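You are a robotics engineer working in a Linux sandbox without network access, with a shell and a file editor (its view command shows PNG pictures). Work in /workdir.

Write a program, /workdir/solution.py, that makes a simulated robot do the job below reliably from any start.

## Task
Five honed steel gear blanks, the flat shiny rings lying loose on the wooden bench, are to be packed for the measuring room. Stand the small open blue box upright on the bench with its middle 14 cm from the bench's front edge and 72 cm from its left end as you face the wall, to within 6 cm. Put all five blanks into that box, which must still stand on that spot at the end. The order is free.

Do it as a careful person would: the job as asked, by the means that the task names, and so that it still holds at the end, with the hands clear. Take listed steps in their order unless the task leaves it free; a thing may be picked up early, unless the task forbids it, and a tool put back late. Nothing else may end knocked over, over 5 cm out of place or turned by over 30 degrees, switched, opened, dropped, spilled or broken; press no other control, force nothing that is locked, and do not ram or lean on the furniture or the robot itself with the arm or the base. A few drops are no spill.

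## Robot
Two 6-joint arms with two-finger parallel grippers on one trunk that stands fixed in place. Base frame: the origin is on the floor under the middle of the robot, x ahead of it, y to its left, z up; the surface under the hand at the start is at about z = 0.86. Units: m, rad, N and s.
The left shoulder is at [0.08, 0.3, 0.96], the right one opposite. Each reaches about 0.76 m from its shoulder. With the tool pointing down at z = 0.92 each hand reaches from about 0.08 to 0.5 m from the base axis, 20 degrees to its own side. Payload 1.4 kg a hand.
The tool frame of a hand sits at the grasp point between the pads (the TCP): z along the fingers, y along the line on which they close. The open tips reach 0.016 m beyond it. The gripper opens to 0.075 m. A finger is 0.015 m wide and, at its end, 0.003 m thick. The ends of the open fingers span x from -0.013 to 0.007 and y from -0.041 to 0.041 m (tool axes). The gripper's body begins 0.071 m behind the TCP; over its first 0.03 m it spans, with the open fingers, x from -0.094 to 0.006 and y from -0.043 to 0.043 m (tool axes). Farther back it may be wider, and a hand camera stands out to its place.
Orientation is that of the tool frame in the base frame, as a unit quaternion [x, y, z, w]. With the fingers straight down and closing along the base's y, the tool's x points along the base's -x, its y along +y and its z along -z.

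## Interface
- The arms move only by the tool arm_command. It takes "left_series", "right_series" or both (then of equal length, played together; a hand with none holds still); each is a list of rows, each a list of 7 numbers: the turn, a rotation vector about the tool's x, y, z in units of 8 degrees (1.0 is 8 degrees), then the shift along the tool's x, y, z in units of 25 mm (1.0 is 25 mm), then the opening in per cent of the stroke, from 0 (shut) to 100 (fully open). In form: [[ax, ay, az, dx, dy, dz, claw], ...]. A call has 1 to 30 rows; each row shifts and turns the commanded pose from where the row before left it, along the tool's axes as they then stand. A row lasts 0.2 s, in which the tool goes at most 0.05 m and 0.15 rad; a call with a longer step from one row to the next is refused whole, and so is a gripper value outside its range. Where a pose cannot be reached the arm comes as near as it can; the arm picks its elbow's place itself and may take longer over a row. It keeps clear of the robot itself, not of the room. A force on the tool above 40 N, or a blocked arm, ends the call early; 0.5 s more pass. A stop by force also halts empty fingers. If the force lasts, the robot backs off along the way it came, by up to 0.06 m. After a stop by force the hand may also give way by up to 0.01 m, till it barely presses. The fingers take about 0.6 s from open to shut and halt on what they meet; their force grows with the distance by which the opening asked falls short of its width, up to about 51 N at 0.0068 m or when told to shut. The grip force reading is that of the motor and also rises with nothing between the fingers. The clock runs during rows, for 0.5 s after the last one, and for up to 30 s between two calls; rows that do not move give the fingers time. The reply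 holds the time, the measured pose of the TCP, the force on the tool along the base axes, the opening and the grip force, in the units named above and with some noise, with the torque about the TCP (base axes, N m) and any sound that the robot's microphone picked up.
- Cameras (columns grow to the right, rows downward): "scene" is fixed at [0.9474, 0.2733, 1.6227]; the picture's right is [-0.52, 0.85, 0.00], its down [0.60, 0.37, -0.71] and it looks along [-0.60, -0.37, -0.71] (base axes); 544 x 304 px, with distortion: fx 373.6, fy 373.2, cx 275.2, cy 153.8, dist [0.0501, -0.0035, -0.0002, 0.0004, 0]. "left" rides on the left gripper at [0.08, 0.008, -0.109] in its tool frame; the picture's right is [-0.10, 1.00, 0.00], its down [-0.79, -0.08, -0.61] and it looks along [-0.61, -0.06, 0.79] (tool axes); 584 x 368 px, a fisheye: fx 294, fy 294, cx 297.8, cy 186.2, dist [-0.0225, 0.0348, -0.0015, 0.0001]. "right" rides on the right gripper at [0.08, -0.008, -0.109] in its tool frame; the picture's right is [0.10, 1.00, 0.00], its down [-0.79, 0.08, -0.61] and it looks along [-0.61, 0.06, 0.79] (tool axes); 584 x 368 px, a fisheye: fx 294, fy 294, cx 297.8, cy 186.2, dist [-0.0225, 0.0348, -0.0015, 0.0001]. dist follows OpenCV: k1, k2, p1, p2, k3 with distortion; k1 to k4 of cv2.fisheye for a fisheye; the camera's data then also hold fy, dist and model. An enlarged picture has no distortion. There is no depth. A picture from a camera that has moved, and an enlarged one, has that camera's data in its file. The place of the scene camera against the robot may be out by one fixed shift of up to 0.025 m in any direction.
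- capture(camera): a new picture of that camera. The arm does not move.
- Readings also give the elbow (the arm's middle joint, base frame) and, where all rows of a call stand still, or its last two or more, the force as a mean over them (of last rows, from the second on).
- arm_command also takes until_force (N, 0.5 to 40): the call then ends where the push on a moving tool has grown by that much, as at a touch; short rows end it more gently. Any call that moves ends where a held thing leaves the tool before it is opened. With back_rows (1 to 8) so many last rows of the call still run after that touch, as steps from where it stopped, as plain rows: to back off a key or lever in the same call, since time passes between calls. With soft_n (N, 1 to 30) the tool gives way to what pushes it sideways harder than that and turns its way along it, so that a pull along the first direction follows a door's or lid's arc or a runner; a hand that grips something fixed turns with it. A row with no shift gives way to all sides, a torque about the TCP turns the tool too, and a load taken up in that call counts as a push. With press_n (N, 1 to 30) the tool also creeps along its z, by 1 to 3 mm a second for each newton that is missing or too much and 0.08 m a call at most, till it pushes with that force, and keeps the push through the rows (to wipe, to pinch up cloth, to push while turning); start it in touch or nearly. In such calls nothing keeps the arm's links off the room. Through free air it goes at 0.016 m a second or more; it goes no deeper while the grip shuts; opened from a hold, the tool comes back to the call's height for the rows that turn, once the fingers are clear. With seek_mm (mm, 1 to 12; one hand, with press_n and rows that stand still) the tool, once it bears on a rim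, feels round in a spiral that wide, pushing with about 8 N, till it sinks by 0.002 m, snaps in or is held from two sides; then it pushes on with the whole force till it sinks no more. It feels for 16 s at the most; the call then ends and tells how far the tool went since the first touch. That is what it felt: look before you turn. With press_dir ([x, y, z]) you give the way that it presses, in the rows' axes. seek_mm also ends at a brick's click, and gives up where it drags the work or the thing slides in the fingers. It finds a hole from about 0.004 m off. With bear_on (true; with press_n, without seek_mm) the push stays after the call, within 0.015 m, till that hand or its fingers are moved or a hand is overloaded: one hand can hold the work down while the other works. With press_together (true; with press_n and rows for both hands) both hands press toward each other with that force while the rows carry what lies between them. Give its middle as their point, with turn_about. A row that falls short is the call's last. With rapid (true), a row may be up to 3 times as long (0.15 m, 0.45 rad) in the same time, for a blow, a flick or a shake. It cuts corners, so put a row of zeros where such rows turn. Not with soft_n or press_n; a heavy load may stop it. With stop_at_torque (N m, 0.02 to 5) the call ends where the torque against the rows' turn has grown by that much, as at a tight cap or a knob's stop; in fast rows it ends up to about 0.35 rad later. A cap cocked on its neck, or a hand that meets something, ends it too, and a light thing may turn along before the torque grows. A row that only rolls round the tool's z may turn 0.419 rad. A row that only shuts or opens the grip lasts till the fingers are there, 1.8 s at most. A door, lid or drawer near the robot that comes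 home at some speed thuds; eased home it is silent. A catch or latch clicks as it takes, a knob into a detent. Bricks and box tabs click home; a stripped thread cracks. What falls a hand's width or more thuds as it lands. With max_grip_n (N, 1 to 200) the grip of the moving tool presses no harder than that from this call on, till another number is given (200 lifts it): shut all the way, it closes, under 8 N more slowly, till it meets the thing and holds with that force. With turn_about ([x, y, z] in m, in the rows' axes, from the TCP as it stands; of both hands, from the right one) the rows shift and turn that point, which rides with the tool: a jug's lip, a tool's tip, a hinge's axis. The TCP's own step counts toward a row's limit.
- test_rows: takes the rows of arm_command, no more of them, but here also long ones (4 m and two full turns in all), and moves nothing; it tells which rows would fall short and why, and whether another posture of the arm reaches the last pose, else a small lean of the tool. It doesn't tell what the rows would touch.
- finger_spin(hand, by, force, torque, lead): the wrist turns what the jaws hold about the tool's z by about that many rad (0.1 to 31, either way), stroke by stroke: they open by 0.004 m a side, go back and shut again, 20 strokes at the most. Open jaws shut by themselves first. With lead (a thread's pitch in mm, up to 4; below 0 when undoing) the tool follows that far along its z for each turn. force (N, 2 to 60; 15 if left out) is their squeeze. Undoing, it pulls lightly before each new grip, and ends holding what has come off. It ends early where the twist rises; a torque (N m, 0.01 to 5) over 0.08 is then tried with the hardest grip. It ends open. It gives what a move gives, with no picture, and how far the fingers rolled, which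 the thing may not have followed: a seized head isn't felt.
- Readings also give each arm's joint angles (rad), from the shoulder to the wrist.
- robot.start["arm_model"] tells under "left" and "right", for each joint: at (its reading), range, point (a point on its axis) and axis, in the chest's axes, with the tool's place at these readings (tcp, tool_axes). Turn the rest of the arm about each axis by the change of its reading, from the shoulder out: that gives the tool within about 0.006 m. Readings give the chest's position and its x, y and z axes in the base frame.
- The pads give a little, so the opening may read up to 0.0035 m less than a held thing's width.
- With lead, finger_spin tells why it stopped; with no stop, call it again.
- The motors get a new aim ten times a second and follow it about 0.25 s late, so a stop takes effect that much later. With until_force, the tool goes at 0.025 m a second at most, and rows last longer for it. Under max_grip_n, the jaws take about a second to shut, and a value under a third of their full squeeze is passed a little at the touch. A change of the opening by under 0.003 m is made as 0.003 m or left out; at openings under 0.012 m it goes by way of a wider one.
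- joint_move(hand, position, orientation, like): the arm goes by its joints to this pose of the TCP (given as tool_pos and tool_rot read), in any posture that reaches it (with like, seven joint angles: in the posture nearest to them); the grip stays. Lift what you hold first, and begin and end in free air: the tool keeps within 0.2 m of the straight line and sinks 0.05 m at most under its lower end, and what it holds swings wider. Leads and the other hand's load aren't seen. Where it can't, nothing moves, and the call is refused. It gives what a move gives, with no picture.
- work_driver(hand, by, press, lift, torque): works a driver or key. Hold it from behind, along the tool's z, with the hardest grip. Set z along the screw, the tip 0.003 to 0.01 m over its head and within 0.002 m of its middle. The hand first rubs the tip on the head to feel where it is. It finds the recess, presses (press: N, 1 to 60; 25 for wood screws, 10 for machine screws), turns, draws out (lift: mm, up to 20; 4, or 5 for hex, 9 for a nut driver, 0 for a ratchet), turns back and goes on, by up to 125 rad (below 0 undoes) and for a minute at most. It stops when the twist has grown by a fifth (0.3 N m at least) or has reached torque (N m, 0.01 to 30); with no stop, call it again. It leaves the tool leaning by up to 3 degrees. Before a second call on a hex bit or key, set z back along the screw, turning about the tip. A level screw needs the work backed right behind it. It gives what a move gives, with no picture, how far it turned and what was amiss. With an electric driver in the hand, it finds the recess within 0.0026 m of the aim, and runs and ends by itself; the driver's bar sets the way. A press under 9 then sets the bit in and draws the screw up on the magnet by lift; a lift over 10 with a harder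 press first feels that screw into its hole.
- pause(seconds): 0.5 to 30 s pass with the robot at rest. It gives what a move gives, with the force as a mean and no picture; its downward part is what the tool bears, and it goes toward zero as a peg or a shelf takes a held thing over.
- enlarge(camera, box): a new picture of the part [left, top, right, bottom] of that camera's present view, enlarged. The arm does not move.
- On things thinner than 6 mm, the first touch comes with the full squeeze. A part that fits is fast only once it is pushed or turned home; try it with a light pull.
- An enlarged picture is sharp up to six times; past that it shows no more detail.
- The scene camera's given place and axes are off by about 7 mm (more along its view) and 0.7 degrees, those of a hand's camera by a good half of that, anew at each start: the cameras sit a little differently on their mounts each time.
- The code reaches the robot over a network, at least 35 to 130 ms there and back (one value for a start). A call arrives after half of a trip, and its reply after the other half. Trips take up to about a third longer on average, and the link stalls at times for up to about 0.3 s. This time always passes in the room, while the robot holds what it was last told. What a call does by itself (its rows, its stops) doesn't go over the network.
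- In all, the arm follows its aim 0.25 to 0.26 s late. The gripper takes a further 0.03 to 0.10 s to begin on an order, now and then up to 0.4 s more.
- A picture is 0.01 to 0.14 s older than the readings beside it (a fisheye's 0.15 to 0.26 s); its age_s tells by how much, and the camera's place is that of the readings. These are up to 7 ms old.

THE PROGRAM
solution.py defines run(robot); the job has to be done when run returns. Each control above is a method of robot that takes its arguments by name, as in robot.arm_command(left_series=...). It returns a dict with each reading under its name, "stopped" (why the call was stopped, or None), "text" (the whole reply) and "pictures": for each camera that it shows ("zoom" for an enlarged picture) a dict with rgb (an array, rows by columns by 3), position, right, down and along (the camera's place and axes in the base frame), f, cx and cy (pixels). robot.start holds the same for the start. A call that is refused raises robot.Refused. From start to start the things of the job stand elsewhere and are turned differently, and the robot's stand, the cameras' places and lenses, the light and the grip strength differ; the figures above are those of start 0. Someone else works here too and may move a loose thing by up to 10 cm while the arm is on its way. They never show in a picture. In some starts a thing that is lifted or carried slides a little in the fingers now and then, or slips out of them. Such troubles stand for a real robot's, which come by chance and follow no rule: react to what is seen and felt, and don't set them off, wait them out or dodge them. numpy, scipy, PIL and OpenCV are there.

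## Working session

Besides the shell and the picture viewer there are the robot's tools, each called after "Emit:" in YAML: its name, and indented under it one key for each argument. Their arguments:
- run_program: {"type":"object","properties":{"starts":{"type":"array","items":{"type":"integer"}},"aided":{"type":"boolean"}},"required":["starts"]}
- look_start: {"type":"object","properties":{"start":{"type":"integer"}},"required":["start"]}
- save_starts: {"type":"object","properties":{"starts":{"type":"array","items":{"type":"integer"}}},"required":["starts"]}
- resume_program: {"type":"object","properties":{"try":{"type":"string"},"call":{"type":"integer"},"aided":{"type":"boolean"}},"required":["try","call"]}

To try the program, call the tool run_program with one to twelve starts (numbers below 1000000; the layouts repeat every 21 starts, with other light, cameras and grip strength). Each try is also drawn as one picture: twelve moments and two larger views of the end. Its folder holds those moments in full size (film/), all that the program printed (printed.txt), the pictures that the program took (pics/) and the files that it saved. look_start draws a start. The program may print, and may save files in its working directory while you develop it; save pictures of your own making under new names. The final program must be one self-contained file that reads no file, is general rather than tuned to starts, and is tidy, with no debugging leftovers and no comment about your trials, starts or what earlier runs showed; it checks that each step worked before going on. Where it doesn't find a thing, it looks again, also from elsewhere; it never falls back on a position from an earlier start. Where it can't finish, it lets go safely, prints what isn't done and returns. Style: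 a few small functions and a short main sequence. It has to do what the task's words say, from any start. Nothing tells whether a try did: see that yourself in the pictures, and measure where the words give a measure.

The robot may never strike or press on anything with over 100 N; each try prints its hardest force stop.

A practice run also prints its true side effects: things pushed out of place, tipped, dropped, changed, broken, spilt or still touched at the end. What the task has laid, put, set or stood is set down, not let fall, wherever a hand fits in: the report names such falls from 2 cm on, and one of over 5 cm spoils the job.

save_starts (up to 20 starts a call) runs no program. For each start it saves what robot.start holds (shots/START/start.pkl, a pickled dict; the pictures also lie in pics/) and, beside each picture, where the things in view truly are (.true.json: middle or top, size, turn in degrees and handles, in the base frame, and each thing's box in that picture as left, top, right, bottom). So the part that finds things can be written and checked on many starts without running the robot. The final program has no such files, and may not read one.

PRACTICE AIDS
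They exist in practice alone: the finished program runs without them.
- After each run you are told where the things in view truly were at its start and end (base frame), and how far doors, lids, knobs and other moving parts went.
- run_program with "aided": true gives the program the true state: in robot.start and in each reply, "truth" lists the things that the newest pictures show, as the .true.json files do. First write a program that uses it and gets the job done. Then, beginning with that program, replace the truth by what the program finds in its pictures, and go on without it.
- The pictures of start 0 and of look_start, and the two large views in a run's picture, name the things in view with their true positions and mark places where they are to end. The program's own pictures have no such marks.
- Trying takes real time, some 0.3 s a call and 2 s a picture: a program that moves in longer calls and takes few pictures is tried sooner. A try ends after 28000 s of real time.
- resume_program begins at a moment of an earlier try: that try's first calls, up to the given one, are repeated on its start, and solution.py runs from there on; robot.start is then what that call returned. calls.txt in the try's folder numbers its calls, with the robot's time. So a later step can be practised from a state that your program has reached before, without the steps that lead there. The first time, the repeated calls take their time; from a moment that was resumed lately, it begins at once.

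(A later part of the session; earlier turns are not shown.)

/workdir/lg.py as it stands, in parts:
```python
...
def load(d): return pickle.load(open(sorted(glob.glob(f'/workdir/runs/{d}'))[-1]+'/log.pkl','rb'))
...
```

View /workdir/viz/a.png

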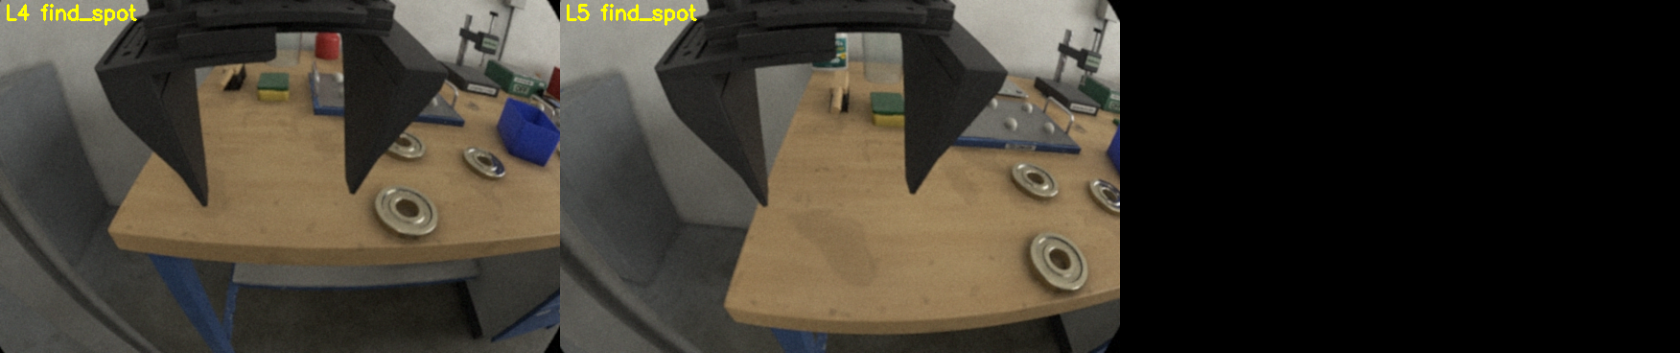

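```bash
cd /workdir; grep -n -E "FAILED|> |inspect_box|plan_|survey" runs/010_start13/trace.txt | sed -E 's/0\.([0-9]{3})[0-9]/.\1/g; s/  +/ /g' | cut -c1-200
```

```text
1: 2.0 #1 move left <.397 .300 .985 y-0.5 t0.2 r0.3> miss [-0.7 0.1 -0.4] 0.2 F[-4.8, 0.0, -2.4] w.075
2: 3.5 #2 move left <.420 .360 1.0000 y-0.0 t10.0 r0.0> miss [ 1.4 -0.2 0.4] 0.2 F[0.2, -0.8, -0.9] w.075
4: 5.4 #4 move left <.420 .430 1.0000 y-0.0 t10.0 r0.0> miss [-0.6 0. 0.8] 0.2 F[0.4, -0.6, 0.1] w.075
7: 7.5 #6 move right <.399 -.299 .985 y0.7 t0.7 r-0.3> miss [-0.2 0.1 -0.5] 0.0 F[-4.9, 1.0, -2.9] w.075
8: 9.2 #7 move right <.420 -.360 1.0000 y-0.0 t10.0 r0.0> miss [ 1.4 -0.8 0.1] 0.2 F[0.7, 0.6, -2.1] w.075
10: 11.0 #9 move right <.420 -.430 1.0000 y-0.0 t10.0 r0.0> miss [-0.8 0.8 1.2] 0.2 F[-5.0, 2.0, -2.5] w.075
13: 13.7 #11 move right <.300 -.330 1.0800 y8.6 t34.0 r0.0> miss [-2.4 1.1 -0.9] 0.5 F[1.7, -1.8, 4.2] w.075
14: 15.6 #12 move left <.320 .460 1.0200 y8.6 t15.0 r0.0> miss [-0.6 0.1 -1.6] 0.4 F[4.2, 1.6, 2.6] w.075
17: 17.8 #14 move left <.398 .563 1.0200 y8.6 t15.0 r0.0> miss [-0.2 -0.5 1.6] 1.4 F[-5.7, -4.7, -3.7] w.075
21: 21.3 #16 move left <.300 .330 1.0800 y-8.6 t34.0 r0.0> miss [ 1.2 -0.5 -0.3] 0.3 F[0.9, 1.9, 2.1] w.075
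22: 21.3 #16 > inspect_box (., (left, right), None)
24: 25.4 #18 move right <.504 -.110 1.0100 y23.1 t33.0 r0.0> miss [ 2.4 -0.1 0. ] 0.6 F[-5.8, -2.3, -2.2] w.075
27: 27.2 #20 move right <.547 -.086 1.0100 y23.7 t33.0 r0.0> miss [ 0.1 0.6 -1.7] 0.7 F[-9.3, -5.3, -4.7] w.075
31: 27.2 #21 inspect_box (right, [.635 -.049 .860 y70.3 n0.0,0.0])
32: 29.4 #22 move right <.446 -.086 1.0100 y28.9 t33.0 r0.0> miss [-1.3 -1.2 -4. ] 0.5 F[4.5, 2.5, 2.2] w.075
34: 33.5 #24 move right <.300 -.330 1.0800 y8.6 t34.0 r0.0> miss [-0.7 0.3 3.4] 0.9 F[0.6, 1.6, -2.4] w.075
35: 33.5 #24 plan_box (right, (1.2275, .837, 1), -.000)
36: 33.5 #24 > carry_box (right, [.635 -.049 .860 y70.3 n0.0,0.0], (1.2275, .837, 1), [ .533 -.038], -.000)
37: 38.7 #25 move right <.543 -.089 1.0100 y23.5 t33.0 r0.0> miss [ 1.1 -0.6 -0.8] 0.5 F[-6.3, -3.6, -4.3] w.030
41: 42.5 #27 move right <.572 -.033 .985 y70.3 t48.0 r0.0> miss [ 0.4 -0.5 1.2] 0.2 F[-9.9, -1.4, -1.9] w.030
42: 44.7 #29 move right <.572 -.033 .976 y70.3 t48.0 r0.0> miss [-0.7 0.3 -0.2] 0.4 F[7.8, 2.6, 2.1] w.030
46: 47.1 #31 move right <.573 -.033 .931 y69.0 t48.0 r0.0> miss [ 0.3 -0. 0.8] 0.4 F[6.7, 2.9, 0.7] w.030
48: 50.2 #33 move right <.573 -.032 .961 y69.2 t47.8 r-0.5> miss [-1.3 -1.1 0.1] 0.3 F[-4.3, -1.2, -1.5] w.002
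49: 51.4 #34 move right <.558 -.032 .961 y69.2 t47.8 r-0.5> miss [-1.6 -1.2 -5.5] 1.0 F[7.7, 2.0, 0.4] w.002
50: 56.9 #36 move right <.529 .025 .961 y0.2 t47.8 r-0.5> miss [-0. 0.5 0.9] 0.1 F[0.5, -0.3, 0.5] w.002
51: 58.0 #37 move right <.529 .025 .961 y0.2 t47.8 r-0.5> miss [ 0.2 -0.7 -1.7] 0.2 F[3.7, 3.5, 1.6] w.002
52: 59.4 #38 move right <.529 .025 .945 y0.2 t47.8 r-0.5> miss [-1.2 -0.6 -4.9] 0.7 F[3.2, 4.2, 0.4] w.002
53: 60.7 #39 move right <.529 .025 .926 y0.2 t47.8 r-0.5> miss [3.5 1.8 6.1] 1.1 F[7.7, 7.1, 3.2] w.002
54: 62.1 #40 move right <.529 .025 .918 y0.2 t47.8 r-0.5> miss [ 3.1 1.3 13.6] 1.8 F[4.5, 5.3, 6.0] w.002
58: 66.5 #43 move right <.531 .025 .985 y0.0 t49.5 r0.1> miss [0.1 0. 0.6] 0.5 F[-5.6, -4.9, -2.1] w.011
61: 71.5 #44 move right <.300 -.330 1.0800 y8.6 t34.0 r0.0> miss [-0.6 0.5 3.4] 0.3 F[1.5, 1.4, 0.9] w.011
62: 71.5 #44 > inspect_box (., (left, right), [.635 -.049 .860 y70.3 n0.0,0.0])
64: 75.0 #46 move right <.414 -.107 1.0100 y28.5 t33.0 r0.0> miss [-0.3 -0. -1.3] 0.5 F[-2.4, -1.0, -1.3] w.011
67: 76.8 #48 move right <.452 -.079 1.0100 y29.4 t33.0 r0.0> miss [ 0.9 0.2 -1.3] 0.4 F[-3.3, -3.6, -2.4] w.011
71: 76.8 #49 inspect_box (right, [.542 -.038 .860 y-0.2 n0.0,0.0])
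72: 78.2 #50 move left <.300 .330 1.0800 y-8.6 t34.0 r0.0> miss [-1.7 1.6 -1.8] 0.5 F[0.0, -0.6, -0.3] w.075
73: 82.0 #51 move right <.300 -.330 1.0800 y8.6 t34.0 r0.0> miss [-1.4 -0.7 1.4] 0.4 F[-1.1, 1.0, -2.2] w.011
76: 82.0 #53 survey ([.447 .304 .872 y-0.0 n0.0,0.0], [.441 -.209 .872 y-0.0 n0.0,0.0], [.594 -.238 .872 y-0.0 n0.0,0.0], [.605 .260 .872 y-0.0 n0.0,0.0], [.562 .105 .872 y-0.0 n0.0,0.0])
77: 82.0 #53 plan_pick (.038, right, [.441 -.209 .872 y-0.0 n0.0,0.0], (.116, .471, -1))
78: 82.0 #53 > pick_blank (right, [.441 -.209 .872 y-0.0 n0.0,0.0], (.116, .471, -1), .393)
79: 87.1 #54 move right <.439 -.236 .985 y6.6 t27.0 r0.0> miss [-2.2 1.3 -3.4] 0.4 F[-3.4, -1.8, -1.1] w.046
82: 89.5 #56 move right <.443 -.223 .908 y6.6 t27.0 r0.0> miss [0.5 0.2 0.5] 0.4 F[0.2, -1.1, 2.3] w.046
85: 94.4 #61 move right <.443 -.221 .878 y6.6 t27.0 r0.0> miss [ 0.3 -0.6 2. ] 0.1 F[0.0, 0.7, 6.0] w.046
87: 98.6 #64 move right <.444 -.224 .910 y6.4 t27.4 r-0.7> miss [-0.8 0.9 0.5] 0.5 F[1.3, -0.3, -5.8] w.025
91: 98.6 #65 > stack_blank (right, <-.002 .028 .010 y6.0 t-26.8 r2.3>, -1, [.542 -.038 .860 y-0.2 n0.0,0.0], 0)
92: 100.9 #66 move right <.444 -.223 .985 y6.7 t27.2 r-1.1> miss [ 0.5 0. -1.6] 0.1 F[-0.6, -0.9, -5.4] w.025
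93: 104.2 #67 move right <.486 -.049 .985 y-0.2 t26.9 r0.0> miss [-1.8 1.1 1.2] 1.1 F[-6.7, -4.4, -6.3] w.025
99: 105.9 #70 move right <.484 -.048 .977 y0.3 t26.3 r-0.1> miss [-0.6 -0.5 -1.1] 0.7 F[2.8, 1.9, -1.6] w.025
100: 107.7 #71 move right <.532 -.051 .977 y0.2 t26.5 r0.0> miss [ 0.8 1. -1.2] 0.3 F[-2.4, -0.7, -5.6] w.025
106: 109.2 #74 move right <.532 -.050 .977 y0.4 t27.5 r-0.3> miss [ 0.2 -0.2 2.5] 0.3 F[-6.3, -4.0, -7.1] w.025
107: 110.3 #75 move right <.535 -.054 .977 y-0.2 t27.1 r0.0> miss [ 0.5 -0.6 -1. ] 0.1 F[-7.8, -4.3, -7.0] w.025
113: 112.0 #78 move right <.536 -.054 .962 y-0.1 t27.1 r0.0> miss [-1.4 -0.3 -8.1] 1.1 F[9.0, 6.3, 0.7] w.025
114: 113.3 #79 move right <.536 -.054 .940 y-0.1 t27.1 r0.0> miss [ 0.3 0.1 -0.4] 0.5 F[7.9, 4.9, -1.0] w.025
115: 114.7 #80 move right <.536 -.054 .926 y-0.1 t27.1 r0.0> miss [0.2 0.1 2.8] 0.4 F[7.0, 4.9, -1.8] w.025
116: 116.0 #81 move right <.536 -.054 .915 y-0.1 t27.1 r0.0> miss [-0.3 -0.4 -4.2] 0.2 F[6.0, 3.1, -2.0] w.025
117: 117.4 #82 move right <.536 -.054 .897 y-0.1 t27.1 r0.0> miss [-0.9 -0.1 -2.6] 0.5 F[6.5, 3.8, -3.5] w.025
118: 118.7 #83 move right <.536 -.054 .880 y-0.1 t27.1 r0.0> miss [1.1 0.8 6.7] 0.8 F[7.8, 4.1, -0.8] w.025
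119: 120.1 #84 move right <.536 -.054 .873 y-0.1 t27.1 r0.0> miss [ 1.6 1. 12.8] 0.9 F[7.9, 5.3, 4.7] w.025
123: 125.6 #87 move right <.536 -.053 .985 y0.2 t27.8 r0.3> miss [ 1. -0.2 2.4] 0.7 F[-7.2, -4.3, -3.2] w.034
125: 126.8 #88 move left <.300 .330 1.0800 y-8.6 t34.0 r0.0> miss [ 0.2 -1. 2.4] 0.6 F[-1.5, 0.1, -2.2] w.075
126: 131.3 #89 move right <.300 -.330 1.0800 y8.6 t34.0 r0.0> miss [ 1.6 -1.3 4.8] 0.5 F[0.9, 1.0, -3.2] w.034
129: 131.3 #91 survey ([.448 .302 .872 y-0.0 n0.0,0.0], [.595 -.246 .872 y-0.0 n0.0,0.0], [.605 .258 .872 y-0.0 n0.0,0.0], [.562 .103 .872 y-0.0 n0.0,0.0])
130: 131.3 #91 plan_pick (.026, right, [.595 -.246 .872 y-0.0 n0.0,0.0], (.049, .471, -1))
131: 131.3 #91 > pick_blank (right, [.595 -.246 .872 y-0.0 n0.0,0.0], (.049, .471, -1), .393)
132: 137.3 #92 move right <.591 -.273 .985 y2.8 t27.0 r0.0> miss [-1.1 1.8 -1.5] 0.3 F[-9.9, -0.6, -4.3] w.046
135: 140.7 #95 move right <.595 -.258 .908 y2.8 t27.0 r0.0> miss [-0.3 -0.1 -0.9] 0.3 F[4.8, 0.9, 0.1] w.046
138: 145.6 #100 move right <.594 -.254 .878 y2.8 t27.0 r0.0> miss [1.5 0.7 2.1] 0.3 F[-11.6, -1.5, -1.8] w.046
140: 149.7 #103 move right <.596 -.253 .909 y2.6 t27.2 r0.0> miss [ 0.1 -1.5 -1.9] 0.6 F[-11.5, -1.9, -5.7] w.025
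144: 149.7 #104 > stack_blank (right, <-.001 .028 .010 y2.0 t-27.4 r1.7>, -1, [.542 -.043 .860 y179.9 n0.0,0.0], 1)
145: 152.3 #106 move right <.588 -.218 .908 y-0.1 t27.5 r0.0> miss [-1.3 -0.8 -0.3] 0.3 F[-0.5, 0.2, -7.7] w.025
147: 154.7 #107 FAILED move the right arm stopped: stopped in row 8 (right hand): the held thing left the tool; the commanded pose is now the measured one
148: 154.7 #107 FAILED stack_blank the right arm stopped: stopped in row 8 (right hand): the held thing left the tool; the commanded pose is now the measured one
149: 155.8 #108 move left <.300 .330 1.0800 y-8.6 t34.0 r0.0> miss [ 1.1 0.1 -4. ] 1.1 F[-0.6, 0.1, 2.5] w.075
152: 159.4 #111 move right <.595 -.218 .985 y-0.5 t32.8 r0.9> miss [-0.1 0.5 -4.7] 0.5 F[6.8, 1.7, 2.4] w.010
153: 163.8 #112 move right <.300 -.330 1.0800 y8.6 t34.0 r0.0> miss [0.1 1. 4.9] 1.1 F[0.8, 1.7, -0.5] w.010
154: 163.8 #112 > inspect_box (., (left, right), [.542 -.043 .860 y179.9 n0.0,0.0])
156: 167.4 #114 move right <.414 -.107 1.0100 y28.5 t33.0 r0.0> miss [ 0.8 -2.1 -3.8] 0.8 F[-2.5, -2.9, -2.3] w.010
159: 168.9 #116 move right <.451 -.088 1.0100 y28.4 t33.0 r0.0> miss [-0.3 1.2 1. ] 0.7 F[-3.8, -3.3, -2.9] w.010
163: 168.9 #117 inspect_box (right, [.542 -.038 .860 y0.0 n0.0,0.0])
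164: 170.3 #118 move left <.300 .330 1.0800 y-8.6 t34.0 r0.0> miss [-0.5 -0.9 1.8] 0.5 F[0.3, -1.7, -1.9] w.075
165: 174.1 #119 move right <.300 -.330 1.0800 y8.6 t34.0 r0.0> miss [-0.7 0.4 0.8] 0.2 F[0.6, 1.3, -1.8] w.010
168: 174.1 #121 survey ([.449 .304 .872 y-0.0 n0.0,0.0], [.561 -.270 .872 y-0.0 n0.0,0.0], [.605 .260 .872 y-0.0 n0.0,0.0], [.560 .106 .872 y-0.0 n0.0,0.0])
169: 174.1 #121 plan_pick (.033, right, [.561 -.270 .872 y-0.0 n0.0,0.0], (.029, .471, -1))
170: 174.1 #121 > pick_blank (right, [.561 -.270 .872 y-0.0 n0.0,0.0], (.029, .471, -1), .393)
171: 179.9 #122 move right <.557 -.296 .985 y1.7 t27.0 r0.0> miss [ 0.1 -2.4 0.1] 0.2 F[-6.5, -0.7, -3.5] w.046
174: 183.2 #125 move right <.559 -.289 .908 y1.7 t27.0 r0.0> miss [-0.5 -0.7 -2. ] 0.6 F[4.0, -0.9, -0.6] w.046
177: 185.7 #128 move right <.561 -.287 .908 y1.7 t27.0 r0.0> miss [ 0.8 -0.3 0.9] 0.3 F[1.3, 0.3, 1.6] w.046
180: 190.9 #133 move right <.561 -.286 .878 y1.7 t27.0 r0.0> miss [-0.5 -1.3 2. ] 0.1 F[-2.4, 1.8, 5.1] w.045
182: 195.1 #136 move right <.562 -.291 .910 y1.3 t27.2 r-0.6> miss [-0.3 1.4 -5.5] 1.0 F[3.8, -0.2, -4.5] w.025
186: 195.1 #137 > stack_blank (right, <-.002 .028 .010 y1.4 t-26.4 r0.2>, -1, [.542 -.038 .860 y0.0 n0.0,0.0], 1)
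187: 197.2 #138 move right <.555 -.220 .904 y0.0 t26.4 r0.0> miss [-0.6 1.6 -2.7] 0.4 F[-3.1, -1.4, -5.1] w.025
188: 199.5 #139 move right <.554 -.219 .985 y0.3 t26.1 r0.0> miss [-0.8 0.2 2.6] 0.3 F[-7.5, -1.5, -6.6] w.025
189: 202.9 #140 move right <.485 -.052 .985 y0.0 t26.4 r0.0> miss [ 1.1 0.3 -0. ] 0.4 F[-5.3, -5.2, -6.6] w.025
195: 205.6 #144 move right <.486 -.051 .977 y0.3 t26.2 r-1.2> miss [2.8 1.4 5.1] 0.8 F[-0.1, -0.2, -7.0] w.025
196: 207.3 #145 move right <.532 -.053 .977 y-0.0 t26.1 r0.0> miss [-1. -0. 0.7] 0.2 F[-7.0, -4.6, -7.1] w.025
202: 208.9 #148 move right <.531 -.053 .977 y0.1 t27.1 r-0.5> miss [0.4 0.1 2.2] 0.2 F[-6.8, -3.9, -6.2] w.025
203: 210.1 #149 move right <.535 -.057 .977 y-0.2 t26.4 r0.0> miss [-0.1 -0.7 -1.4] 0.3 F[-12.3, -7.2, -9.3] w.025
209: 211.9 #152 move right <.536 -.056 .961 y-0.1 t26.1 r0.0> miss [-1. -1. -9.6] 1.2 F[8.4, 5.3, -0.9] w.025
210: 213.2 #153 move right <.536 -.056 .938 y-0.1 t26.1 r0.0> miss [0.9 0.8 3.2] 0.4 F[6.1, 4.0, -1.9] w.025
211: 214.6 #154 move right <.536 -.056 .927 y-0.1 t26.1 r0.0> miss [-0.3 -0.8 -1.5] 0.4 F[7.3, 5.1, -2.3] w.025
212: 215.9 #155 move right <.536 -.056 .911 y-0.1 t26.1 r0.0> miss [-0.1 1.4 0.2] 0.3 F[10.6, 6.1, -1.3] w.025
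213: 217.3 #156 move right <.536 -.056 .898 y-0.1 t26.1 r0.0> miss [ 0.1 -1.3 0.6] 0.3 F[6.5, 4.4, -2.8] w.025
214: 218.6 #157 move right <.536 -.056 .884 y-0.1 t26.1 r0.0> miss [ 3.4 2.6 10.4] 1.4 F[4.6, 3.4, 2.2] w.025
218: 223.9 #160 move right <.540 -.054 .985 y-0.1 t27.3 r0.6> miss [1.8 0.4 0. ] 0.7 F[-10.1, -6.1, -3.9] w.034
220: 225.0 #161 move left <.300 .330 1.0800 y-8.6 t34.0 r0.0> miss [-0.2 0.2 -2.3] 0.6 F[-0.1, 0.9, 2.3] w.075
221: 229.6 #162 move right <.300 -.330 1.0800 y8.6 t34.0 r0.0> miss [1.1 1.5 2.6] 0.8 F[0.9, 0.7, -1.8] w.034
224: 229.6 #164 survey ([.446 .302 .872 y-0.0 n0.0,0.0], [.605 .258 .872 y-0.0 n0.0,0.0], [.562 .102 .872 y-0.0 n0.0,0.0])
225: 229.6 #164 plan_pick (.151, left, [.605 .258 .872 y-0.0 n0.0,0.0], (-.038, .558, 1))
226: 229.6 #164 > pick_blank (left, [.605 .258 .872 y-0.0 n0.0,0.0], (-.038, .558, 1), .393)
227: 235.7 #165 move left <.601 .284 .985 y-2.2 t32.0 r0.0> miss [ 0.1 -1.1 3.5] 1.2 F[-7.1, -0.5, -2.7] w.046
230: 239.1 #168 move left <.587 .289 .907 y-2.2 t32.0 r0.0> miss [-0.7 0.3 -0.8] 0.2 F[4.2, -0.4, -0.3] w.046
233: 242.1 #171 move left <.588 .290 .877 y-2.2 t32.0 r0.0> miss [ 0.6 -0.5 0.8] 0.5 F[-6.7, 0.4, -0.3] w.046
235: 247.1 #175 move left <.588 .290 .909 y-2.3 t32.1 r-0.0> miss [-0.6 0.6 3. ] 0.6 F[7.0, -0.6, -3.6] w.028
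239: 247.1 #176 > stack_blank (left, <-.001 -.027 .010 y-1.9 t-31.2 r-1.2>, 1, [.542 -.043 .860 y-0.1 n0.0,0.0], 2)
240: 250.1 #177 move left <.563 .138 .912 y-0.1 t31.2 r0.0> miss [-1.3 -1.6 4.8] 0.6 F[-6.5, 3.4, -5.1] w.028
241: 252.3 #178 move left <.562 .137 .985 y-0.2 t31.6 r-0.5> miss [ 0.1 0.5 -0.7] 0.3 F[-6.4, 4.0, -6.8] w.028
242: 255.6 #179 move left <.486 -.029 .985 y-0.1 t31.2 r0.0> miss [-0.3 -1.9 2.2] 0.9 F[-1.2, 3.0, -3.9] w.028
248: 258.1 #183 move left <.485 -.031 .977 y-0.5 t30.7 r1.7> miss [ 0.3 0.1 10.1] 1.4 F[-3.9, 4.2, -6.6] w.028
249: 260.8 #185 move left <.533 -.041 .977 y-1.8 t31.0 r0.0> miss [-1.6 1.4 -0.9] 4.5 F[-3.6, 2.5, -4.5] w.028
255: 263.3 #189 move left <.532 -.039 .977 y-2.9 t35.8 r-3.0> miss [ -3.5 2.6 -15.1] 1.8 F[8.8, -8.0, 0.4] w.028
256: 266.6 #192 move left <.538 -.039 .977 y-1.5 t31.0 r0.0> miss [ -3.3 0.7 -19.6] 4.8 F[2.7, -1.6, -2.3] w.028
262: 268.4 #195 move left <.537 -.040 .943 y-1.9 t30.8 r0.0> miss [ -4.7 8.1 -22.3] 1.2 F[-2.0, 2.3, -2.2] w.028
263: 269.9 #196 move left <.537 -.040 .906 y-1.9 t30.8 r0.0> miss [-3.2 1.5 -0.2] 0.9 F[-0.3, 1.2, 0.7] w.028
264: 271.3 #197 move left <.537 -.040 .892 y-1.9 t30.8 r0.0> miss [ 3. -2.1 14.3] 1.4 F[6.1, -3.6, 4.2] w.028
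268: 277.0 #200 move left <.540 -.041 .985 y-2.1 t31.8 r-0.7> miss [-1.6 -1.7 -2.1] 6.5 F[-0.8, 0.5, 0.6] w.037
270: 282.2 #201 move left <.300 .330 1.0800 y-8.6 t34.0 r0.0> miss [0.6 1.2 0.5] 0.4 F[1.0, -1.2, -2.2] w.037
271: 283.3 #202 move right <.300 -.330 1.0800 y8.6 t34.0 r0.0> miss [-0.8 -0.2 -0.6] 0.2 F[1.9, 0.1, 2.6] w.034
274: 283.3 #204 survey ([.439 .315 .872 y-0.0 n0.0,0.0], [.542 .124 .872 y-0.0 n0.0,0.0])
275: 283.3 #204 plan_pick (.127, left, [.542 .124 .872 y-0.0 n0.0,0.0], (-.174, .558, 1))
276: 283.3 #204 > pick_blank (left, [.542 .124 .872 y-0.0 n0.0,0.0], (-.174, .558, 1), .393)
277: 288.9 #205 move left <.542 .151 .985 y-10.0 t32.0 r0.0> miss [-1.6 -1.8 -1.3] 0.2 F[-6.7, 2.5, -2.6] w.046
280: 291.3 #207 move left <.550 .132 .907 y-10.0 t32.0 r0.0> miss [ 0.5 0.4 -2.3] 0.6 F[0.9, -0.4, 0.6] w.046
283: 294.3 #210 move left <.550 .131 .877 y-10.0 t32.0 r0.0> miss [ 1. -0.3 0.9] 0.3 F[1.4, -0.1, 5.0] w.046
285: 298.6 #213 move left <.551 .130 .908 y-9.9 t32.8 r0.4> miss [-1.1 0.5 -4.4] 1.0 F[9.0, -2.9, -4.8] w.026
289: 298.6 #214 > stack_blank (left, <-.002 -.028 .009 y-8.7 t-32.1 r-4.8>, 1, [.543 -.055 .860 y-1.9 n0.0,0.0], 3)
290: 301.0 #215 move left <.550 .131 .985 y-10.0 t31.9 r0.3> miss [-0.4 -0.5 5. ] 0.6 F[-5.8, 2.5, -6.7] w.026
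291: 304.4 #216 move left <.486 -.036 .985 y-1.9 t32.4 r0.0> miss [-0.4 -1.7 2.6] 0.8 F[-1.7, 1.9, -4.9] w.026
297: 307.7 #221 move left <.486 -.038 .977 y-2.4 t31.8 r1.3> miss [-2. 2.6 -0.5] 0.6 F[2.5, -2.2, -3.6] w.026
298: 310.4 #223 move left <.532 -.037 .977 y-2.0 t32.5 r0.0> miss [ -2.1 -0.3 -10.6] 1.6 F[4.1, -2.3, -2.3] w.026
304: 313.2 #227 move left <.530 -.037 .977 y-2.6 t34.3 r-1.1> miss [ -6.1 5.1 -17.1] 2.2 F[0.3, -0.7, -2.4] w.026
305: 315.5 #229 move left <.536 -.037 .977 y-2.1 t32.6 r0.0> miss [ -1.8 2.5 -15.6] 1.9 F[1.5, -1.6, -2.9] w.026
311: 318.2 #233 move left <.534 -.035 .977 y-2.8 t34.5 r-0.8> miss [-1.1 0.2 2. ] 1.8 F[4.6, -1.8, -5.3] w.026
312: 322.4 #237 move left <.538 -.037 .977 y-1.9 t32.4 r0.0> miss [ -2.9 1.5 -17.4] 2.9 F[-5.4, 5.1, -5.8] w.026
318: 324.1 #240 move left <.536 -.038 .944 y-2.1 t32.5 r0.0> miss [ -4.6 3.6 -14.1] 0.9 F[-3.7, 3.0, -3.9] w.026
319: 325.6 #241 move left <.536 -.038 .916 y-2.1 t32.5 r0.0> miss [-1.5 2.7 -1.2] 1.7 F[5.5, -3.5, 2.5] w.026
320: 327.0 #242 move left <.536 -.038 .901 y-2.1 t32.5 r0.0> miss [-0.3 3.9 13.1] 0.6 F[3.9, -4.1, 5.9] w.026
324: 333.1 #245 move left <.535 -.034 .985 y-2.3 t33.1 r0.2> miss [-1.4 -1.6 -5.5] 3.9 F[1.0, -0.1, 0.3] w.035
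326: 338.3 #246 move left <.300 .330 1.0800 y-8.6 t34.0 r0.0> miss [0. 1.1 3.2] 0.6 F[1.2, -0.7, -2.3] w.035
327: 339.4 #247 move right <.300 -.330 1.0800 y8.6 t34.0 r0.0> miss [ 0.6 0.3 -0.6] 0.3 F[-2.2, -0.4, -2.5] w.034
330: 339.4 #249 survey ([.440 .315 .872 y-0.0 n0.0,0.0])
331: 339.4 #249 plan_pick (.134, left, [.440 .315 .872 y-0.0 n0.0,0.0], (.020, .663, 1))
332: 339.4 #249 > pick_blank (left, [.440 .315 .872 y-0.0 n0.0,0.0], (.020, .663, 1), .393)
333: 343.2 #250 move left <.434 .342 .985 y1.2 t38.0 r0.0> miss [-3. -0.5 -3.9] 0.6 F[-2.0, 0.1, 0.1] w.046
336: 345.6 #252 move left <.434 .330 .907 y1.2 t38.0 r0.0> miss [1.5 0.7 1.1] 0.4 F[0.7, 1.6, 1.6] w.046
339: 345.6 #254 FAILED pick_blank a blank is no longer where it was seen
340: 347.9 #255 move left <.436 .330 .985 y1.2 t38.3 r-0.3> miss [0.9 0.2 0.5] 0.4 F[-0.2, -0.2, -2.2] w.046
341: 350.4 #256 move left <.300 .330 1.0800 y-8.6 t34.0 r0.0> miss [-0.6 -0.1 1.2] 0.4 F[1.1, -0.7, -2.8] w.046
342: 351.6 #257 move right <.300 -.330 1.0800 y8.6 t34.0 r0.0> miss [ 0.2 -0.7 1.9] 0.6 F[0.7, 1.8, -2.5] w.034
343: 351.6 #257 > inspect_box (., (left, right), [.542 -.056 .860 y177.9 n0.0,0.0])
345: 355.2 #259 move right <.415 -.106 1.0100 y28.5 t33.0 r0.0> miss [ 0.7 -1.9 -1.5] 0.6 F[-2.6, -2.1, -1.9] w.034
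348: 357.1 #261 move right <.456 -.090 1.0100 y27.8 t33.0 r0.0> miss [ 0.8 -1. 0.8] 0.5 F[-4.1, -2.4, -1.7] w.034
352: 357.1 #262 inspect_box (right, [.543 -.040 .860 y-0.6 n0.0,0.0])
353: 358.7 #263 move left <.300 .330 1.0800 y-8.6 t34.0 r0.0> miss [ 1. 0.3 -0.7] 0.4 F[-1.4, -0.8, -2.7] w.046
354: 362.5 #264 move right <.300 -.330 1.0800 y8.6 t34.0 r0.0> miss [-0.5 1.6 1.2] 0.5 F[0.2, 1.7, -3.0] w.034
357: 362.5 #266 survey ([.458 .233 .872 y-0.0 n0.0,0.0])
358: 362.5 #266 plan_pick (.116, left, [.458 .233 .872 y-0.0 n0.0,0.0], (-.083, .558, 1))
359: 362.5 #266 > pick_blank (left, [.458 .233 .872 y-0.0 n0.0,0.0], (-.083, .558, 1), .393)
360: 366.4 #267 move left <.455 .260 .985 y-4.8 t32.0 r0.0> miss [-1.1 -0.4 -0.8] 0.2 F[-3.3, 0.5, -1.1] w.046
363: 368.6 #269 move left <.459 .255 .907 y-4.8 t32.0 r0.0> miss [ 0.2 -0.5 1.2] 0.3 F[-1.4, 0.5, 1.8] w.046
366: 373.7 #274 move left <.458 .254 .877 y-4.8 t32.0 r0.0> miss [0. 0.1 1.5] 0.3 F[-1.2, 0.3, 7.9] w.046
368: 378.0 #277 move left <.460 .254 .909 y-4.8 t32.6 r0.1> miss [-0.3 -0.2 0.8] 0.2 F[0.0, 0.1, -5.7] w.027
372: 378.0 #278 > stack_blank (left, <-.000 -.027 .009 y-4.2 t-30.2 r-2.5>, 1, [.543 -.040 .860 y-0.6 n0.0,0.0], 4)
373: 380.7 #279 move left <.489 .140 .910 y-0.6 t30.3 r0.0> miss [-1.1 -2.5 1.5] 0.7 F[-6.3, 3.6, -4.9] w.027
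374: 383.8 #281 move left <.488 .138 .985 y-1.3 t30.2 r-0.3> miss [-0.2 -0.9 1.3] 0.5 F[-0.6, 0.2, -5.9] w.027
375: 386.9 #282 move left <.488 -.021 .985 y-0.6 t30.3 r0.0> miss [ 0.3 -0.3 5.9] 1.0 F[-8.3, 8.1, -7.2] w.027
381: 389.6 #286 move left <.489 -.022 .977 y-0.9 t30.5 r1.4> miss [ 0.2 -0.1 1.8] 0.4 F[2.6, -2.0, -4.1] w.027
382: 392.4 #288 move left <.534 -.036 .977 y-1.6 t30.0 r0.0> miss [-2.8 0. -9.3] 4.0 F[10.8, -7.9, -1.5] w.027
388: 395.2 #292 move left <.532 -.036 .977 y-2.7 t34.7 r-2.4> miss [ -2.4 8.9 -29.7] 3.8 F[-3.2, 5.5, -4.2] w.027
389: 397.7 #294 move left <.538 -.036 .977 y-1.7 t30.2 r0.0> miss [-10.9 9.9 -28.9] 1.5 F[-6.4, 6.2, -6.1] w.027
395: 400.6 #298 move left <.527 -.026 .977 y-2.6 t31.7 r0.3> miss [ -5.7 4.4 -23.2] 0.8 F[-0.8, 3.1, -8.0] w.026
396: 403.1 #300 move left <.536 -.039 .977 y-2.4 t30.2 r0.0> miss [-11.7 1.5 -23.8] 3.7 F[4.6, -3.6, -4.3] w.026
402: 405.9 #304 move left <.524 -.038 .977 y-4.6 t30.8 r-2.6> miss [ -0.3 -1.8 -16.5] 1.0 F[-4.9, 4.0, -5.6] w.026
403: 408.2 #306 move left <.537 -.039 .977 y-2.2 t30.2 r0.0> miss [ -8.9 4.6 -27.1] 2.5 F[3.2, -2.0, -3.4] w.026
409: 410.8 #310 move left <.528 -.034 .977 y-3.4 t31.8 r-1.0> miss [ -5.2 5.5 -17.5] 1.0 F[10.0, -8.1, -3.1] w.026
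410: 413.3 #312 move left <.537 -.037 .977 y-2.1 t30.2 r0.0> miss [-11.2 6.1 -29.3] 1.8 F[-7.9, 7.0, -4.3] w.026
416: 416.1 #316 move left <.525 -.031 .977 y-3.7 t31.3 r-0.2> miss [ -3.5 3.7 -24. ] 0.4 F[1.5, 1.3, -7.0] w.026
417: 418.9 #318 move left <.536 -.038 .977 y-1.8 t30.2 r0.0> miss [-11.9 11. -32.3] 1.5 F[4.5, -3.9, 1.8] w.026
423: 421.7 #322 move left <.524 -.027 .977 y-3.1 t31.0 r1.0> miss [ -1.6 1. -28.9] 0.3 F[8.4, -5.6, -0.7] w.026
424: 424.2 #324 move left <.535 -.039 .977 y-1.9 t30.2 r0.0> miss [-10.8 6.1 -30.3] 1.8 F[8.6, -5.6, -1.4] w.026
430: 427.6 #328 move left <.525 -.033 .977 y-3.4 t30.8 r-0.9> miss [ -3.9 3.6 -29.5] 0.7 F[-1.8, 2.8, -5.3] w.025
431: 430.1 #330 move left <.535 -.039 .977 y-1.8 t30.2 r0.0> miss [-10.9 6.6 -30.3] 1.6 F[6.0, -2.8, -2.1] w.025
432: 430.1 #330 FAILED stack_blank a blank does not go into the box
433: 437.7 #334 move left <.460 .254 .946 y-4.8 t32.6 r0.1> miss [1.2 2.2 3.2] 0.6 F[-3.9, -0.3, -4.6] w.025
434: 440.4 #336 move left <.460 .254 .909 y-4.8 t32.6 r0.1> miss [ 8.7 -3.4 18.5] 3.4 F[-4.8, -1.3, 14.0] w.025
435: 441.9 #337 move left <.460 .254 .913 y-4.8 t32.6 r0.1> miss [ 9.4 -3.2 12.6] 3.2 F[-4.2, -1.4, 17.9] w.025
439: 448.3 #341 move left <.469 .246 .985 y-5.7 t36.3 r-1.0> miss [ 0.6 1.7 -0.1] 1.0 F[1.4, 0.5, -2.9] w.034
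441: 451.3 #342 move left <.300 .330 1.0800 y-8.6 t34.0 r0.0> miss [-1.5 -0.1 3.1] 0.4 F[-0.1, -1.1, -2.0] w.034
442: 452.4 #343 move right <.300 -.330 1.0800 y8.6 t34.0 r0.0> miss [ 0.6 0.5 -2.4] 0.7 F[1.1, 0.3, 1.9] w.034
443: 452.4 #343 > inspect_box (., (left, right), [.543 -.040 .860 y-0.6 n0.0,0.0])
445: 454.9 #345 move left <.339 .233 1.0100 y-13.4 t33.0 r0.0> miss [-0.2 -1. -2. ] 0.8 F[-0.6, 0.0, 0.6] w.034
448: 456.5 #347 move left <.380 .231 1.0100 y-12.1 t33.0 r0.0> miss [ 0.2 0.8 -0.3] 0.7 F[-5.1, 0.6, -3.1] w.034
452: 456.5 #348 inspect_box (left, [.478 .208 .860 y-8.1 n0.0,0.0])
453: 460.1 #349 move left <.452 .019 1.0100 y-35.6 t33.0 r0.0> miss [ 0.2 -0.9 4.3] 1.1 F[-4.4, 3.4, -2.3] w.034
455: 464.6 #351 move left <.300 .330 1.0800 y-8.6 t34.0 r0.0> miss [-1.3 0.1 -0.3] 0.5 F[1.0, -1.3, -2.3] w.034
456: 464.6 #351 plan_box (left, (-.141, .558, 1), -.000)
457: 464.6 #351 > carry_box (left, [.478 .208 .860 y-8.1 n0.0,0.0], (-.141, .558, 1), [ .533 -.038], -.000)
458: 467.6 #352 move left <.380 .229 1.0100 y-12.4 t33.0 r0.0> miss [ 0.1 -0.3 -3. ] 0.7 F[-3.4, 0.8, -2.4] w.030
462: 470.1 #354 move left <.480 .269 .985 y-8.3 t32.0 r0.0> miss [0.9 0.8 0.6] 0.4 F[-4.6, -0.4, -1.4] w.030
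463: 471.2 #355 move left <.480 .269 .977 y-8.3 t32.0 r0.0> miss [-1.3 0.1 0. ] 0.5 F[-0.3, 1.1, 2.3] w.030
467: 474.7 #358 move left <.478 .270 .932 y-7.6 t32.0 r0.0> miss [5.9 0.2 7.1] 2.1 F[-0.2, 0.3, 5.2] w.030
468: 474.7 #358 FAILED carry_box the fingers came down on something
469: 477.2 #360 move left <.484 .270 .985 y-7.3 t34.0 r0.5> miss [ 0.2 -0.3 -0. ] 0.0 F[-0.3, 1.0, -2.7] w.030
470: 480.1 #361 move left <.300 .330 1.0800 y-8.6 t34.0 r0.0> miss [-1.7 0.6 4. ] 0.7 F[0.5, -0.9, -2.1] w.030
471: 481.3 #362 move right <.300 -.330 1.0800 y8.6 t34.0 r0.0> miss [-1.1 -0.7 1.2] 0.6 F[1.2, 0.3, 0.5] w.034
472: 481.3 #362 > inspect_box (., (left, right), [.478 .208 .860 y-8.1 n0.0,0.0])
474: 483.7 #364 move left <.339 .233 1.0100 y-13.4 t33.0 r0.0> miss [-1. -0.6 -1.7] 1.0 F[-0.7, 1.4, 2.4] w.030
477: 485.4 #366 move left <.379 .225 1.0100 y-13.1 t33.0 r0.0> miss [ 0.3 0.4 -0.9] 0.3 F[-4.0, 0.3, -2.6] w.030
481: 485.4 #367 inspect_box (left, [.477 .207 .860 y-8.3 n0.0,0.0])
482: 488.9 #368 move left <.452 .019 1.0100 y-35.6 t33.0 r0.0> miss [ 0.6 -2.1 1.1] 0.7 F[-7.1, 5.7, -4.8] w.030
484: 493.5 #370 move left <.300 .330 1.0800 y-8.6 t34.0 r0.0> miss [-1.8 0.8 1.6] 0.7 F[0.6, -0.6, -2.3] w.030
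485: 493.5 #370 plan_box (left, (-.145, .558, 1), .000)
486: 493.5 #370 > carry_box (left, [.477 .207 .860 y-8.3 n0.0,0.0], (-.145, .558, 1), [ .533 -.038], .000)
487: 496.4 #371 move left <.379 .229 1.0100 y-12.5 t33.0 r0.0> miss [-1.6 0. -4.2] 1.2 F[-3.1, 0.8, -1.7] w.030
491: 498.9 #373 move left <.480 .270 .985 y-8.6 t32.0 r0.0> miss [0.9 1.7 2.6] 0.7 F[-3.8, -0.7, -0.7] w.030
492: 500.1 #374 move left <.480 .270 .977 y-8.6 t32.0 r0.0> miss [ 0.6 0.2 -0.2] 0.6 F[-0.1, 1.6, 1.3] w.030
496: 503.5 #377 move left <.478 .270 .932 y-7.8 t32.0 r0.0> miss [4. 0.7 8.2] 1.6 F[0.3, 0.2, 7.9] w.030
497: 503.5 #377 FAILED carry_box the fingers came down on something
498: 506.0 #379 move left <.482 .271 .985 y-7.9 t33.6 r0.2> miss [ 0.7 -1.3 -1.9] 0.3 F[-0.1, -0.1, -2.1] w.030
499: 509.0 #380 move left <.300 .330 1.0800 y-8.6 t34.0 r0.0> miss [-1.1 0.3 2.6] 0.3 F[0.4, -0.1, -2.7] w.030
500: 510.1 #381 move right <.300 -.330 1.0800 y8.6 t34.0 r0.0> miss [ 0.9 0.6 -1.4] 0.6 F[-1.4, 0.7, -2.9] w.034
501: 510.1 #381 > inspect_box (., (left, right), [.477 .207 .860 y-8.3 n0.0,0.0])
503: 512.6 #383 move left <.339 .233 1.0100 y-13.4 t33.0 r0.0> miss [-1.8 -1.2 -1.8] 0.3 F[0.6, 0.4, 2.8] w.030
506: 514.2 #385 move left <.379 .226 1.0100 y-13.0 t33.0 r0.0> miss [ 0.5 1.5 -0.7] 0.2 F[-4.0, -0.4, -2.2] w.030
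510: 514.2 #386 inspect_box (left, [.477 .207 .860 y-8.1 n0.0,0.0])
511: 517.8 #387 move left <.452 .019 1.0100 y-35.6 t33.0 r0.0> miss [ 1. -2.4 1.6] 0.6 F[-4.2, 3.6, -2.0] w.030
513: 522.4 #389 move left <.300 .330 1.0800 y-8.6 t34.0 r0.0> miss [-1. 1.1 1.3] 0.4 F[0.7, -0.6, -1.2] w.030
514: 522.4 #389 plan_box (left, (-.141, .558, 1), -.000)
515: 522.4 #389 > carry_box (left, [.477 .207 .860 y-8.1 n0.0,0.0], (-.141, .558, 1), [ .533 -.038], -.000)
516: 525.3 #390 move left <.379 .229 1.0100 y-12.5 t33.0 r0.0> miss [-1.1 -0.5 -3.8] 1.0 F[-2.6, 0.1, -2.2] w.030
520: 527.8 #392 move left <.481 .269 .985 y-8.6 t32.0 r0.0> miss [1.3 0.5 1.3] 0.5 F[-7.0, 1.2, -3.1] w.030
521: 529.9 #394 move left <.481 .269 .977 y-8.6 t32.0 r0.0> miss [-0.1 0. 1. ] 0.3 F[-5.5, 0.0, -3.1] w.030
525: 533.4 #397 move left <.479 .272 .932 y-7.8 t32.0 r0.0> miss [5.9 0.8 7.6] 1.9 F[-0.5, -1.4, 6.1] w.030
526: 533.4 #397 FAILED carry_box the fingers came down on something
527: 535.9 #399 move left <.485 .272 .985 y-8.1 t33.9 r0.0> miss [-0.2 1.8 1.6] 0.7 F[0.7, 0.3, -1.7] w.030
528: 538.8 #400 move left <.300 .330 1.0800 y-8.6 t34.0 r0.0> miss [ 1.1 -0.7 1.6] 0.8 F[1.0, -0.5, -1.8] w.030
529: 540.0 #401 move right <.300 -.330 1.0800 y8.6 t34.0 r0.0> miss [-1.2 0.1 2.4] 0.5 F[0.7, 0.2, 0.2] w.034
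530: 541.1 #402 move left <.300 .330 1.0800 y-8.6 t34.0 r0.0> miss [ 0.5 0.5 -0.8] 0.2 F[-0.6, -1.1, -2.0] w.030
531: 542.3 #403 move right <.300 -.330 1.0800 y8.6 t34.0 r0.0> miss [ 0.9 -0.4 -3.3] 0.6 F[-0.3, 0.0, 0.5] w.034
532: 542.3 #403 > inspect_box (., (left, right), [.477 .207 .860 y-8.1 n0.0,0.0])
534: 544.7 #405 move left <.339 .233 1.0100 y-13.4 t33.0 r0.0> miss [-1.9 -1.5 -1. ] 0.4 F[-0.6, 0.2, 2.5] w.030
537: 546.4 #407 move left <.379 .225 1.0100 y-13.1 t33.0 r0.0> miss [-0.2 1.3 -1.8] 0.3 F[-5.7, 0.8, -3.8] w.030
541: 546.4 #408 inspect_box (left, [.477 .208 .860 y-8.4 n0.0,0.0])
542: 548.8 #409 move left <.497 .208 1.0000 y-0.0 t20.0 r0.0> miss [1. 0.7 0.9] 0.8 F[-6.1, 1.2, -2.6] w.030
545: 552.3 #412 move left <.300 .330 1.0800 y-8.6 t34.0 r0.0> miss [-2.1 -0.4 2.3] 0.4 F[0.3, 0.1, 0.4] w.030
```

View /workdir/runs/010_start13/film.png

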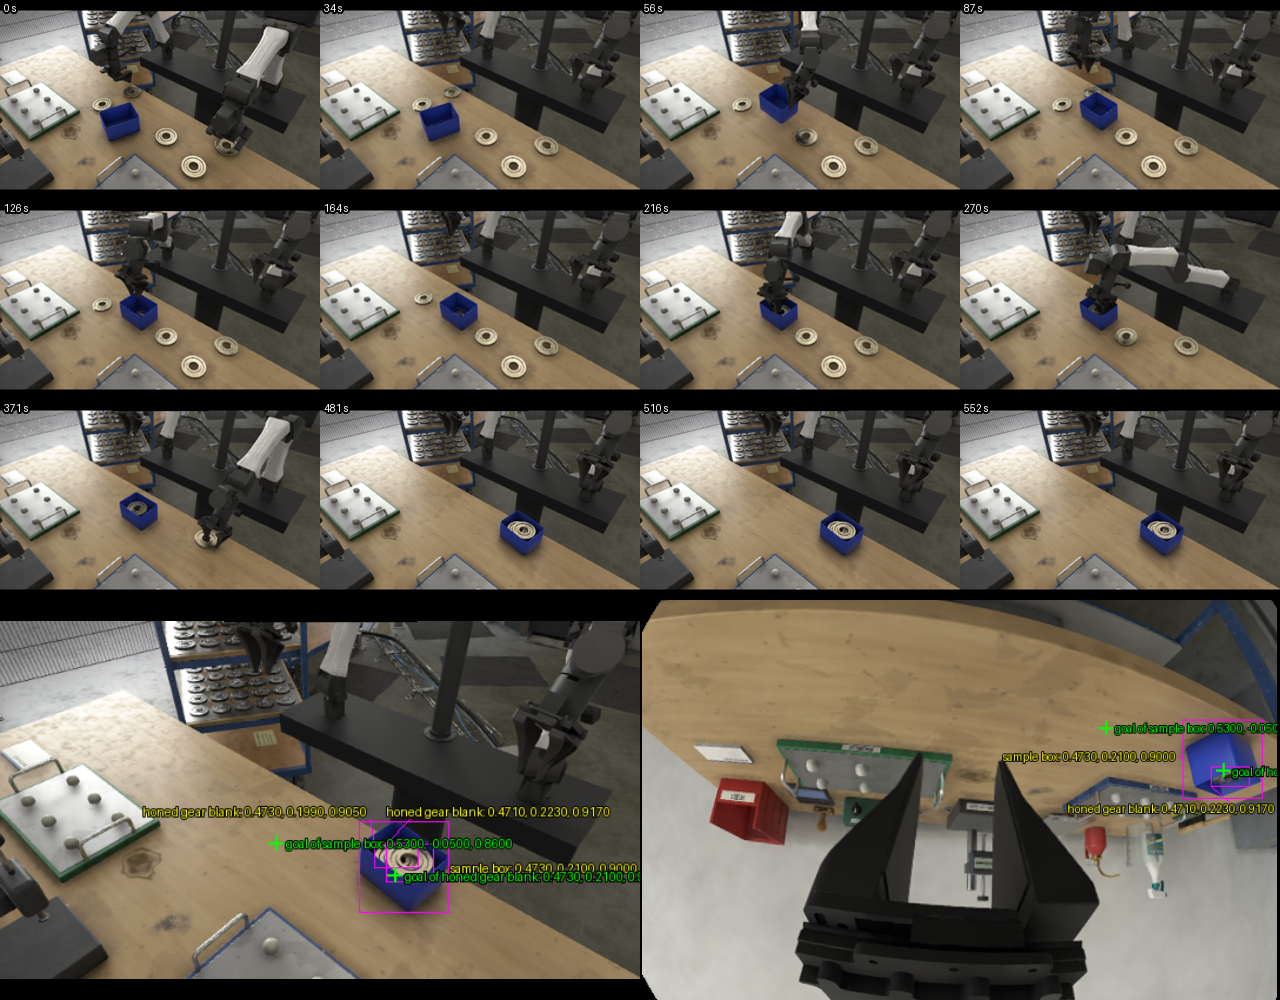

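```bash
cd /workdir; cat > jl.py <<'E'
import pickle,numpy as np,sys
J=pickle.load(open(f'runs/{sys.argv[1]}/joints.pkl','rb'))
a,b=int(sys.argv[2]),int(sys.argv[3])
for j in J:
    if a<=j['call']<=b:
        print(j['side'][0],j['call'],len(j['rows']),'q',' '.join('%.3f'%x for x in j['joints']),'raw4 %.3f'%j['raw'][4],'mv',((j['joints']-j['before'])*1000).round(0).astype(int).tolist(),'a-q',((j['aim']-j['joints'])*1000).round(0).astype(int).tolist(),'w',''.join('+' if w>.3 else '-' if w<-.3 else '0' for w in j['way']), [l for l in j['text'].split('\n') if not l.startswith(('left','right','chest','time'))] or '')
E
python jl.py 010_start13 282 300
```

```text
l 282 13 q 0.705 0.860 0.592 1.204 1.915 0.604 raw4 1.204 mv [305, 478, -796, 373, 159, 285] a-q [1, -7, -45, -17, 18, 10] w ++-+++ 
l 285 4 q 0.705 0.840 0.721 1.123 1.919 0.609 raw4 1.122 mv [1, -20, 129, -82, 4, 5] a-q [0, -46, -25, -36, 14, 5] w +-+-++ 
l 286 2 q 0.704 0.810 0.736 1.102 1.912 0.600 raw4 1.101 mv [-2, -30, 16, -21, -7, -9] a-q [-1, -37, -36, -26, 7, -3] w 0-+--- 
l 287 6 q 0.661 1.015 0.386 1.147 1.870 0.547 raw4 1.138 mv [-43, 204, -350, 45, -43, -53] a-q [-5, 28, -135, 18, 3, -2] w -+-+-- 
l 288 2 q 0.664 1.013 0.430 1.120 1.866 0.549 raw4 1.115 mv [4, -1, 43, -27, -4, 1] a-q [-4, 75, -254, 81, 3, 0] w 0+-+-- 
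l 291 4 q 0.656 1.052 0.399 1.156 1.868 0.547 raw4 1.168 mv [-8, 39, -30, 36, 2, -1] a-q [4, 79, -224, 117, 1, -4] w 0+-+-- 
l 292 2 q 0.658 1.066 0.382 1.180 1.876 0.548 raw4 1.178 mv [1, 14, -17, 24, 8, 0] a-q [14, 70, -207, 129, -10, -5] w ++-+-- 
l 293 5 q 0.657 1.061 0.413 1.163 1.872 0.546 raw4 1.159 mv [0, -6, 31, -17, -4, -2] a-q [8, 70, -238, 131, -25, -11] w -+-+-- 
l 294 2 q 0.655 1.056 0.396 1.181 1.860 0.542 raw4 1.180 mv [-3, -5, -17, 18, -12, -4] a-q [7, 75, -221, 112, -28, -14] w -+-+-- 
l 297 5 q 0.653 1.054 0.370 1.216 1.853 0.530 raw4 1.216 mv [-1, -2, -26, 35, -6, -11] a-q [10, 60, -195, 128, -23, -14] w -+-+-- 
l 298 2 q 0.656 1.025 0.407 1.206 1.861 0.531 raw4 1.222 mv [2, -29, 37, -10, 7, 0] a-q [15, 56, -232, 150, -15, -13] w +--++- 
l 299 5 q 0.661 1.074 0.331 1.222 1.846 0.533 raw4 1.232 mv [5, 49, -76, 17, -15, 3] a-q [13, 51, -156, 62, -29, 0] w ++---+ 
l 300 2 q 0.660 1.071 0.328 1.201 1.813 0.534 raw4 1.197 mv [0, -3, -3, -21, -33, 1] a-q [4, 13, -153, 28, 1, 1] w -----+ 
```

```bash
cd /workdir; cat > an2.py <<'E'
import pickle,numpy as np,glob,sys
import matplotlib; matplotlib.use('Agg'); import matplotlib.pyplot as plt
runs=sorted(glob.glob('runs/%s*'%sys.argv[1]))
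fig,ax=plt.subplots(4,6,figsize=(20,12))
for r in runs:
    J=pickle.load(open(r+'/joints.pkl','rb'))
    last={}
    for j in J:
        p=last.get(j['side']); last[j['side']]=j
        if p is None or 'stopped' in j['text'] or j['joints'][2]<0.6 or p['claw']!=j['claw']: continue
        held=j['claw']==0 and j['opening']>0.015
        mv=(j['joints']-j['before'])*1000; res=(j['aim']-j['joints'])*1000; dres=res-(p['aim']-p['joints'])*1000
        for k in range(6):
            ax[int(held),k].plot(np.arcsinh(mv[k]/3),res[k],'.',ms=3,color='C%d'%runs.index(r))
            ax[2+int(held),k].plot(np.clip((j['aim']-p['aim'])[k]*1000,-80,80),np.clip(mv[k],-80,80),'.',ms=3,color='r' if j['way'][k]*p['way'][k]<0 else 'b')
for k in range(6):
    ax[0,k].set_ylim(-40,40); ax[1,k].set_ylim(-70,40)
    for i in range(4): ax[i,k].grid()
plt.tight_layout(); plt.savefig('viz/a.png',dpi=80)
E
python an2.py 010
```

```text
Traceback (most recent call last):
  File "/workdir/an2.py", line 2, in <module>
    import matplotlib; matplotlib.use('Agg'); import matplotlib.pyplot as plt
    ^^^^^^^^^^^^^^^^^
ModuleNotFoundError: No module named 'matplotlib'
```

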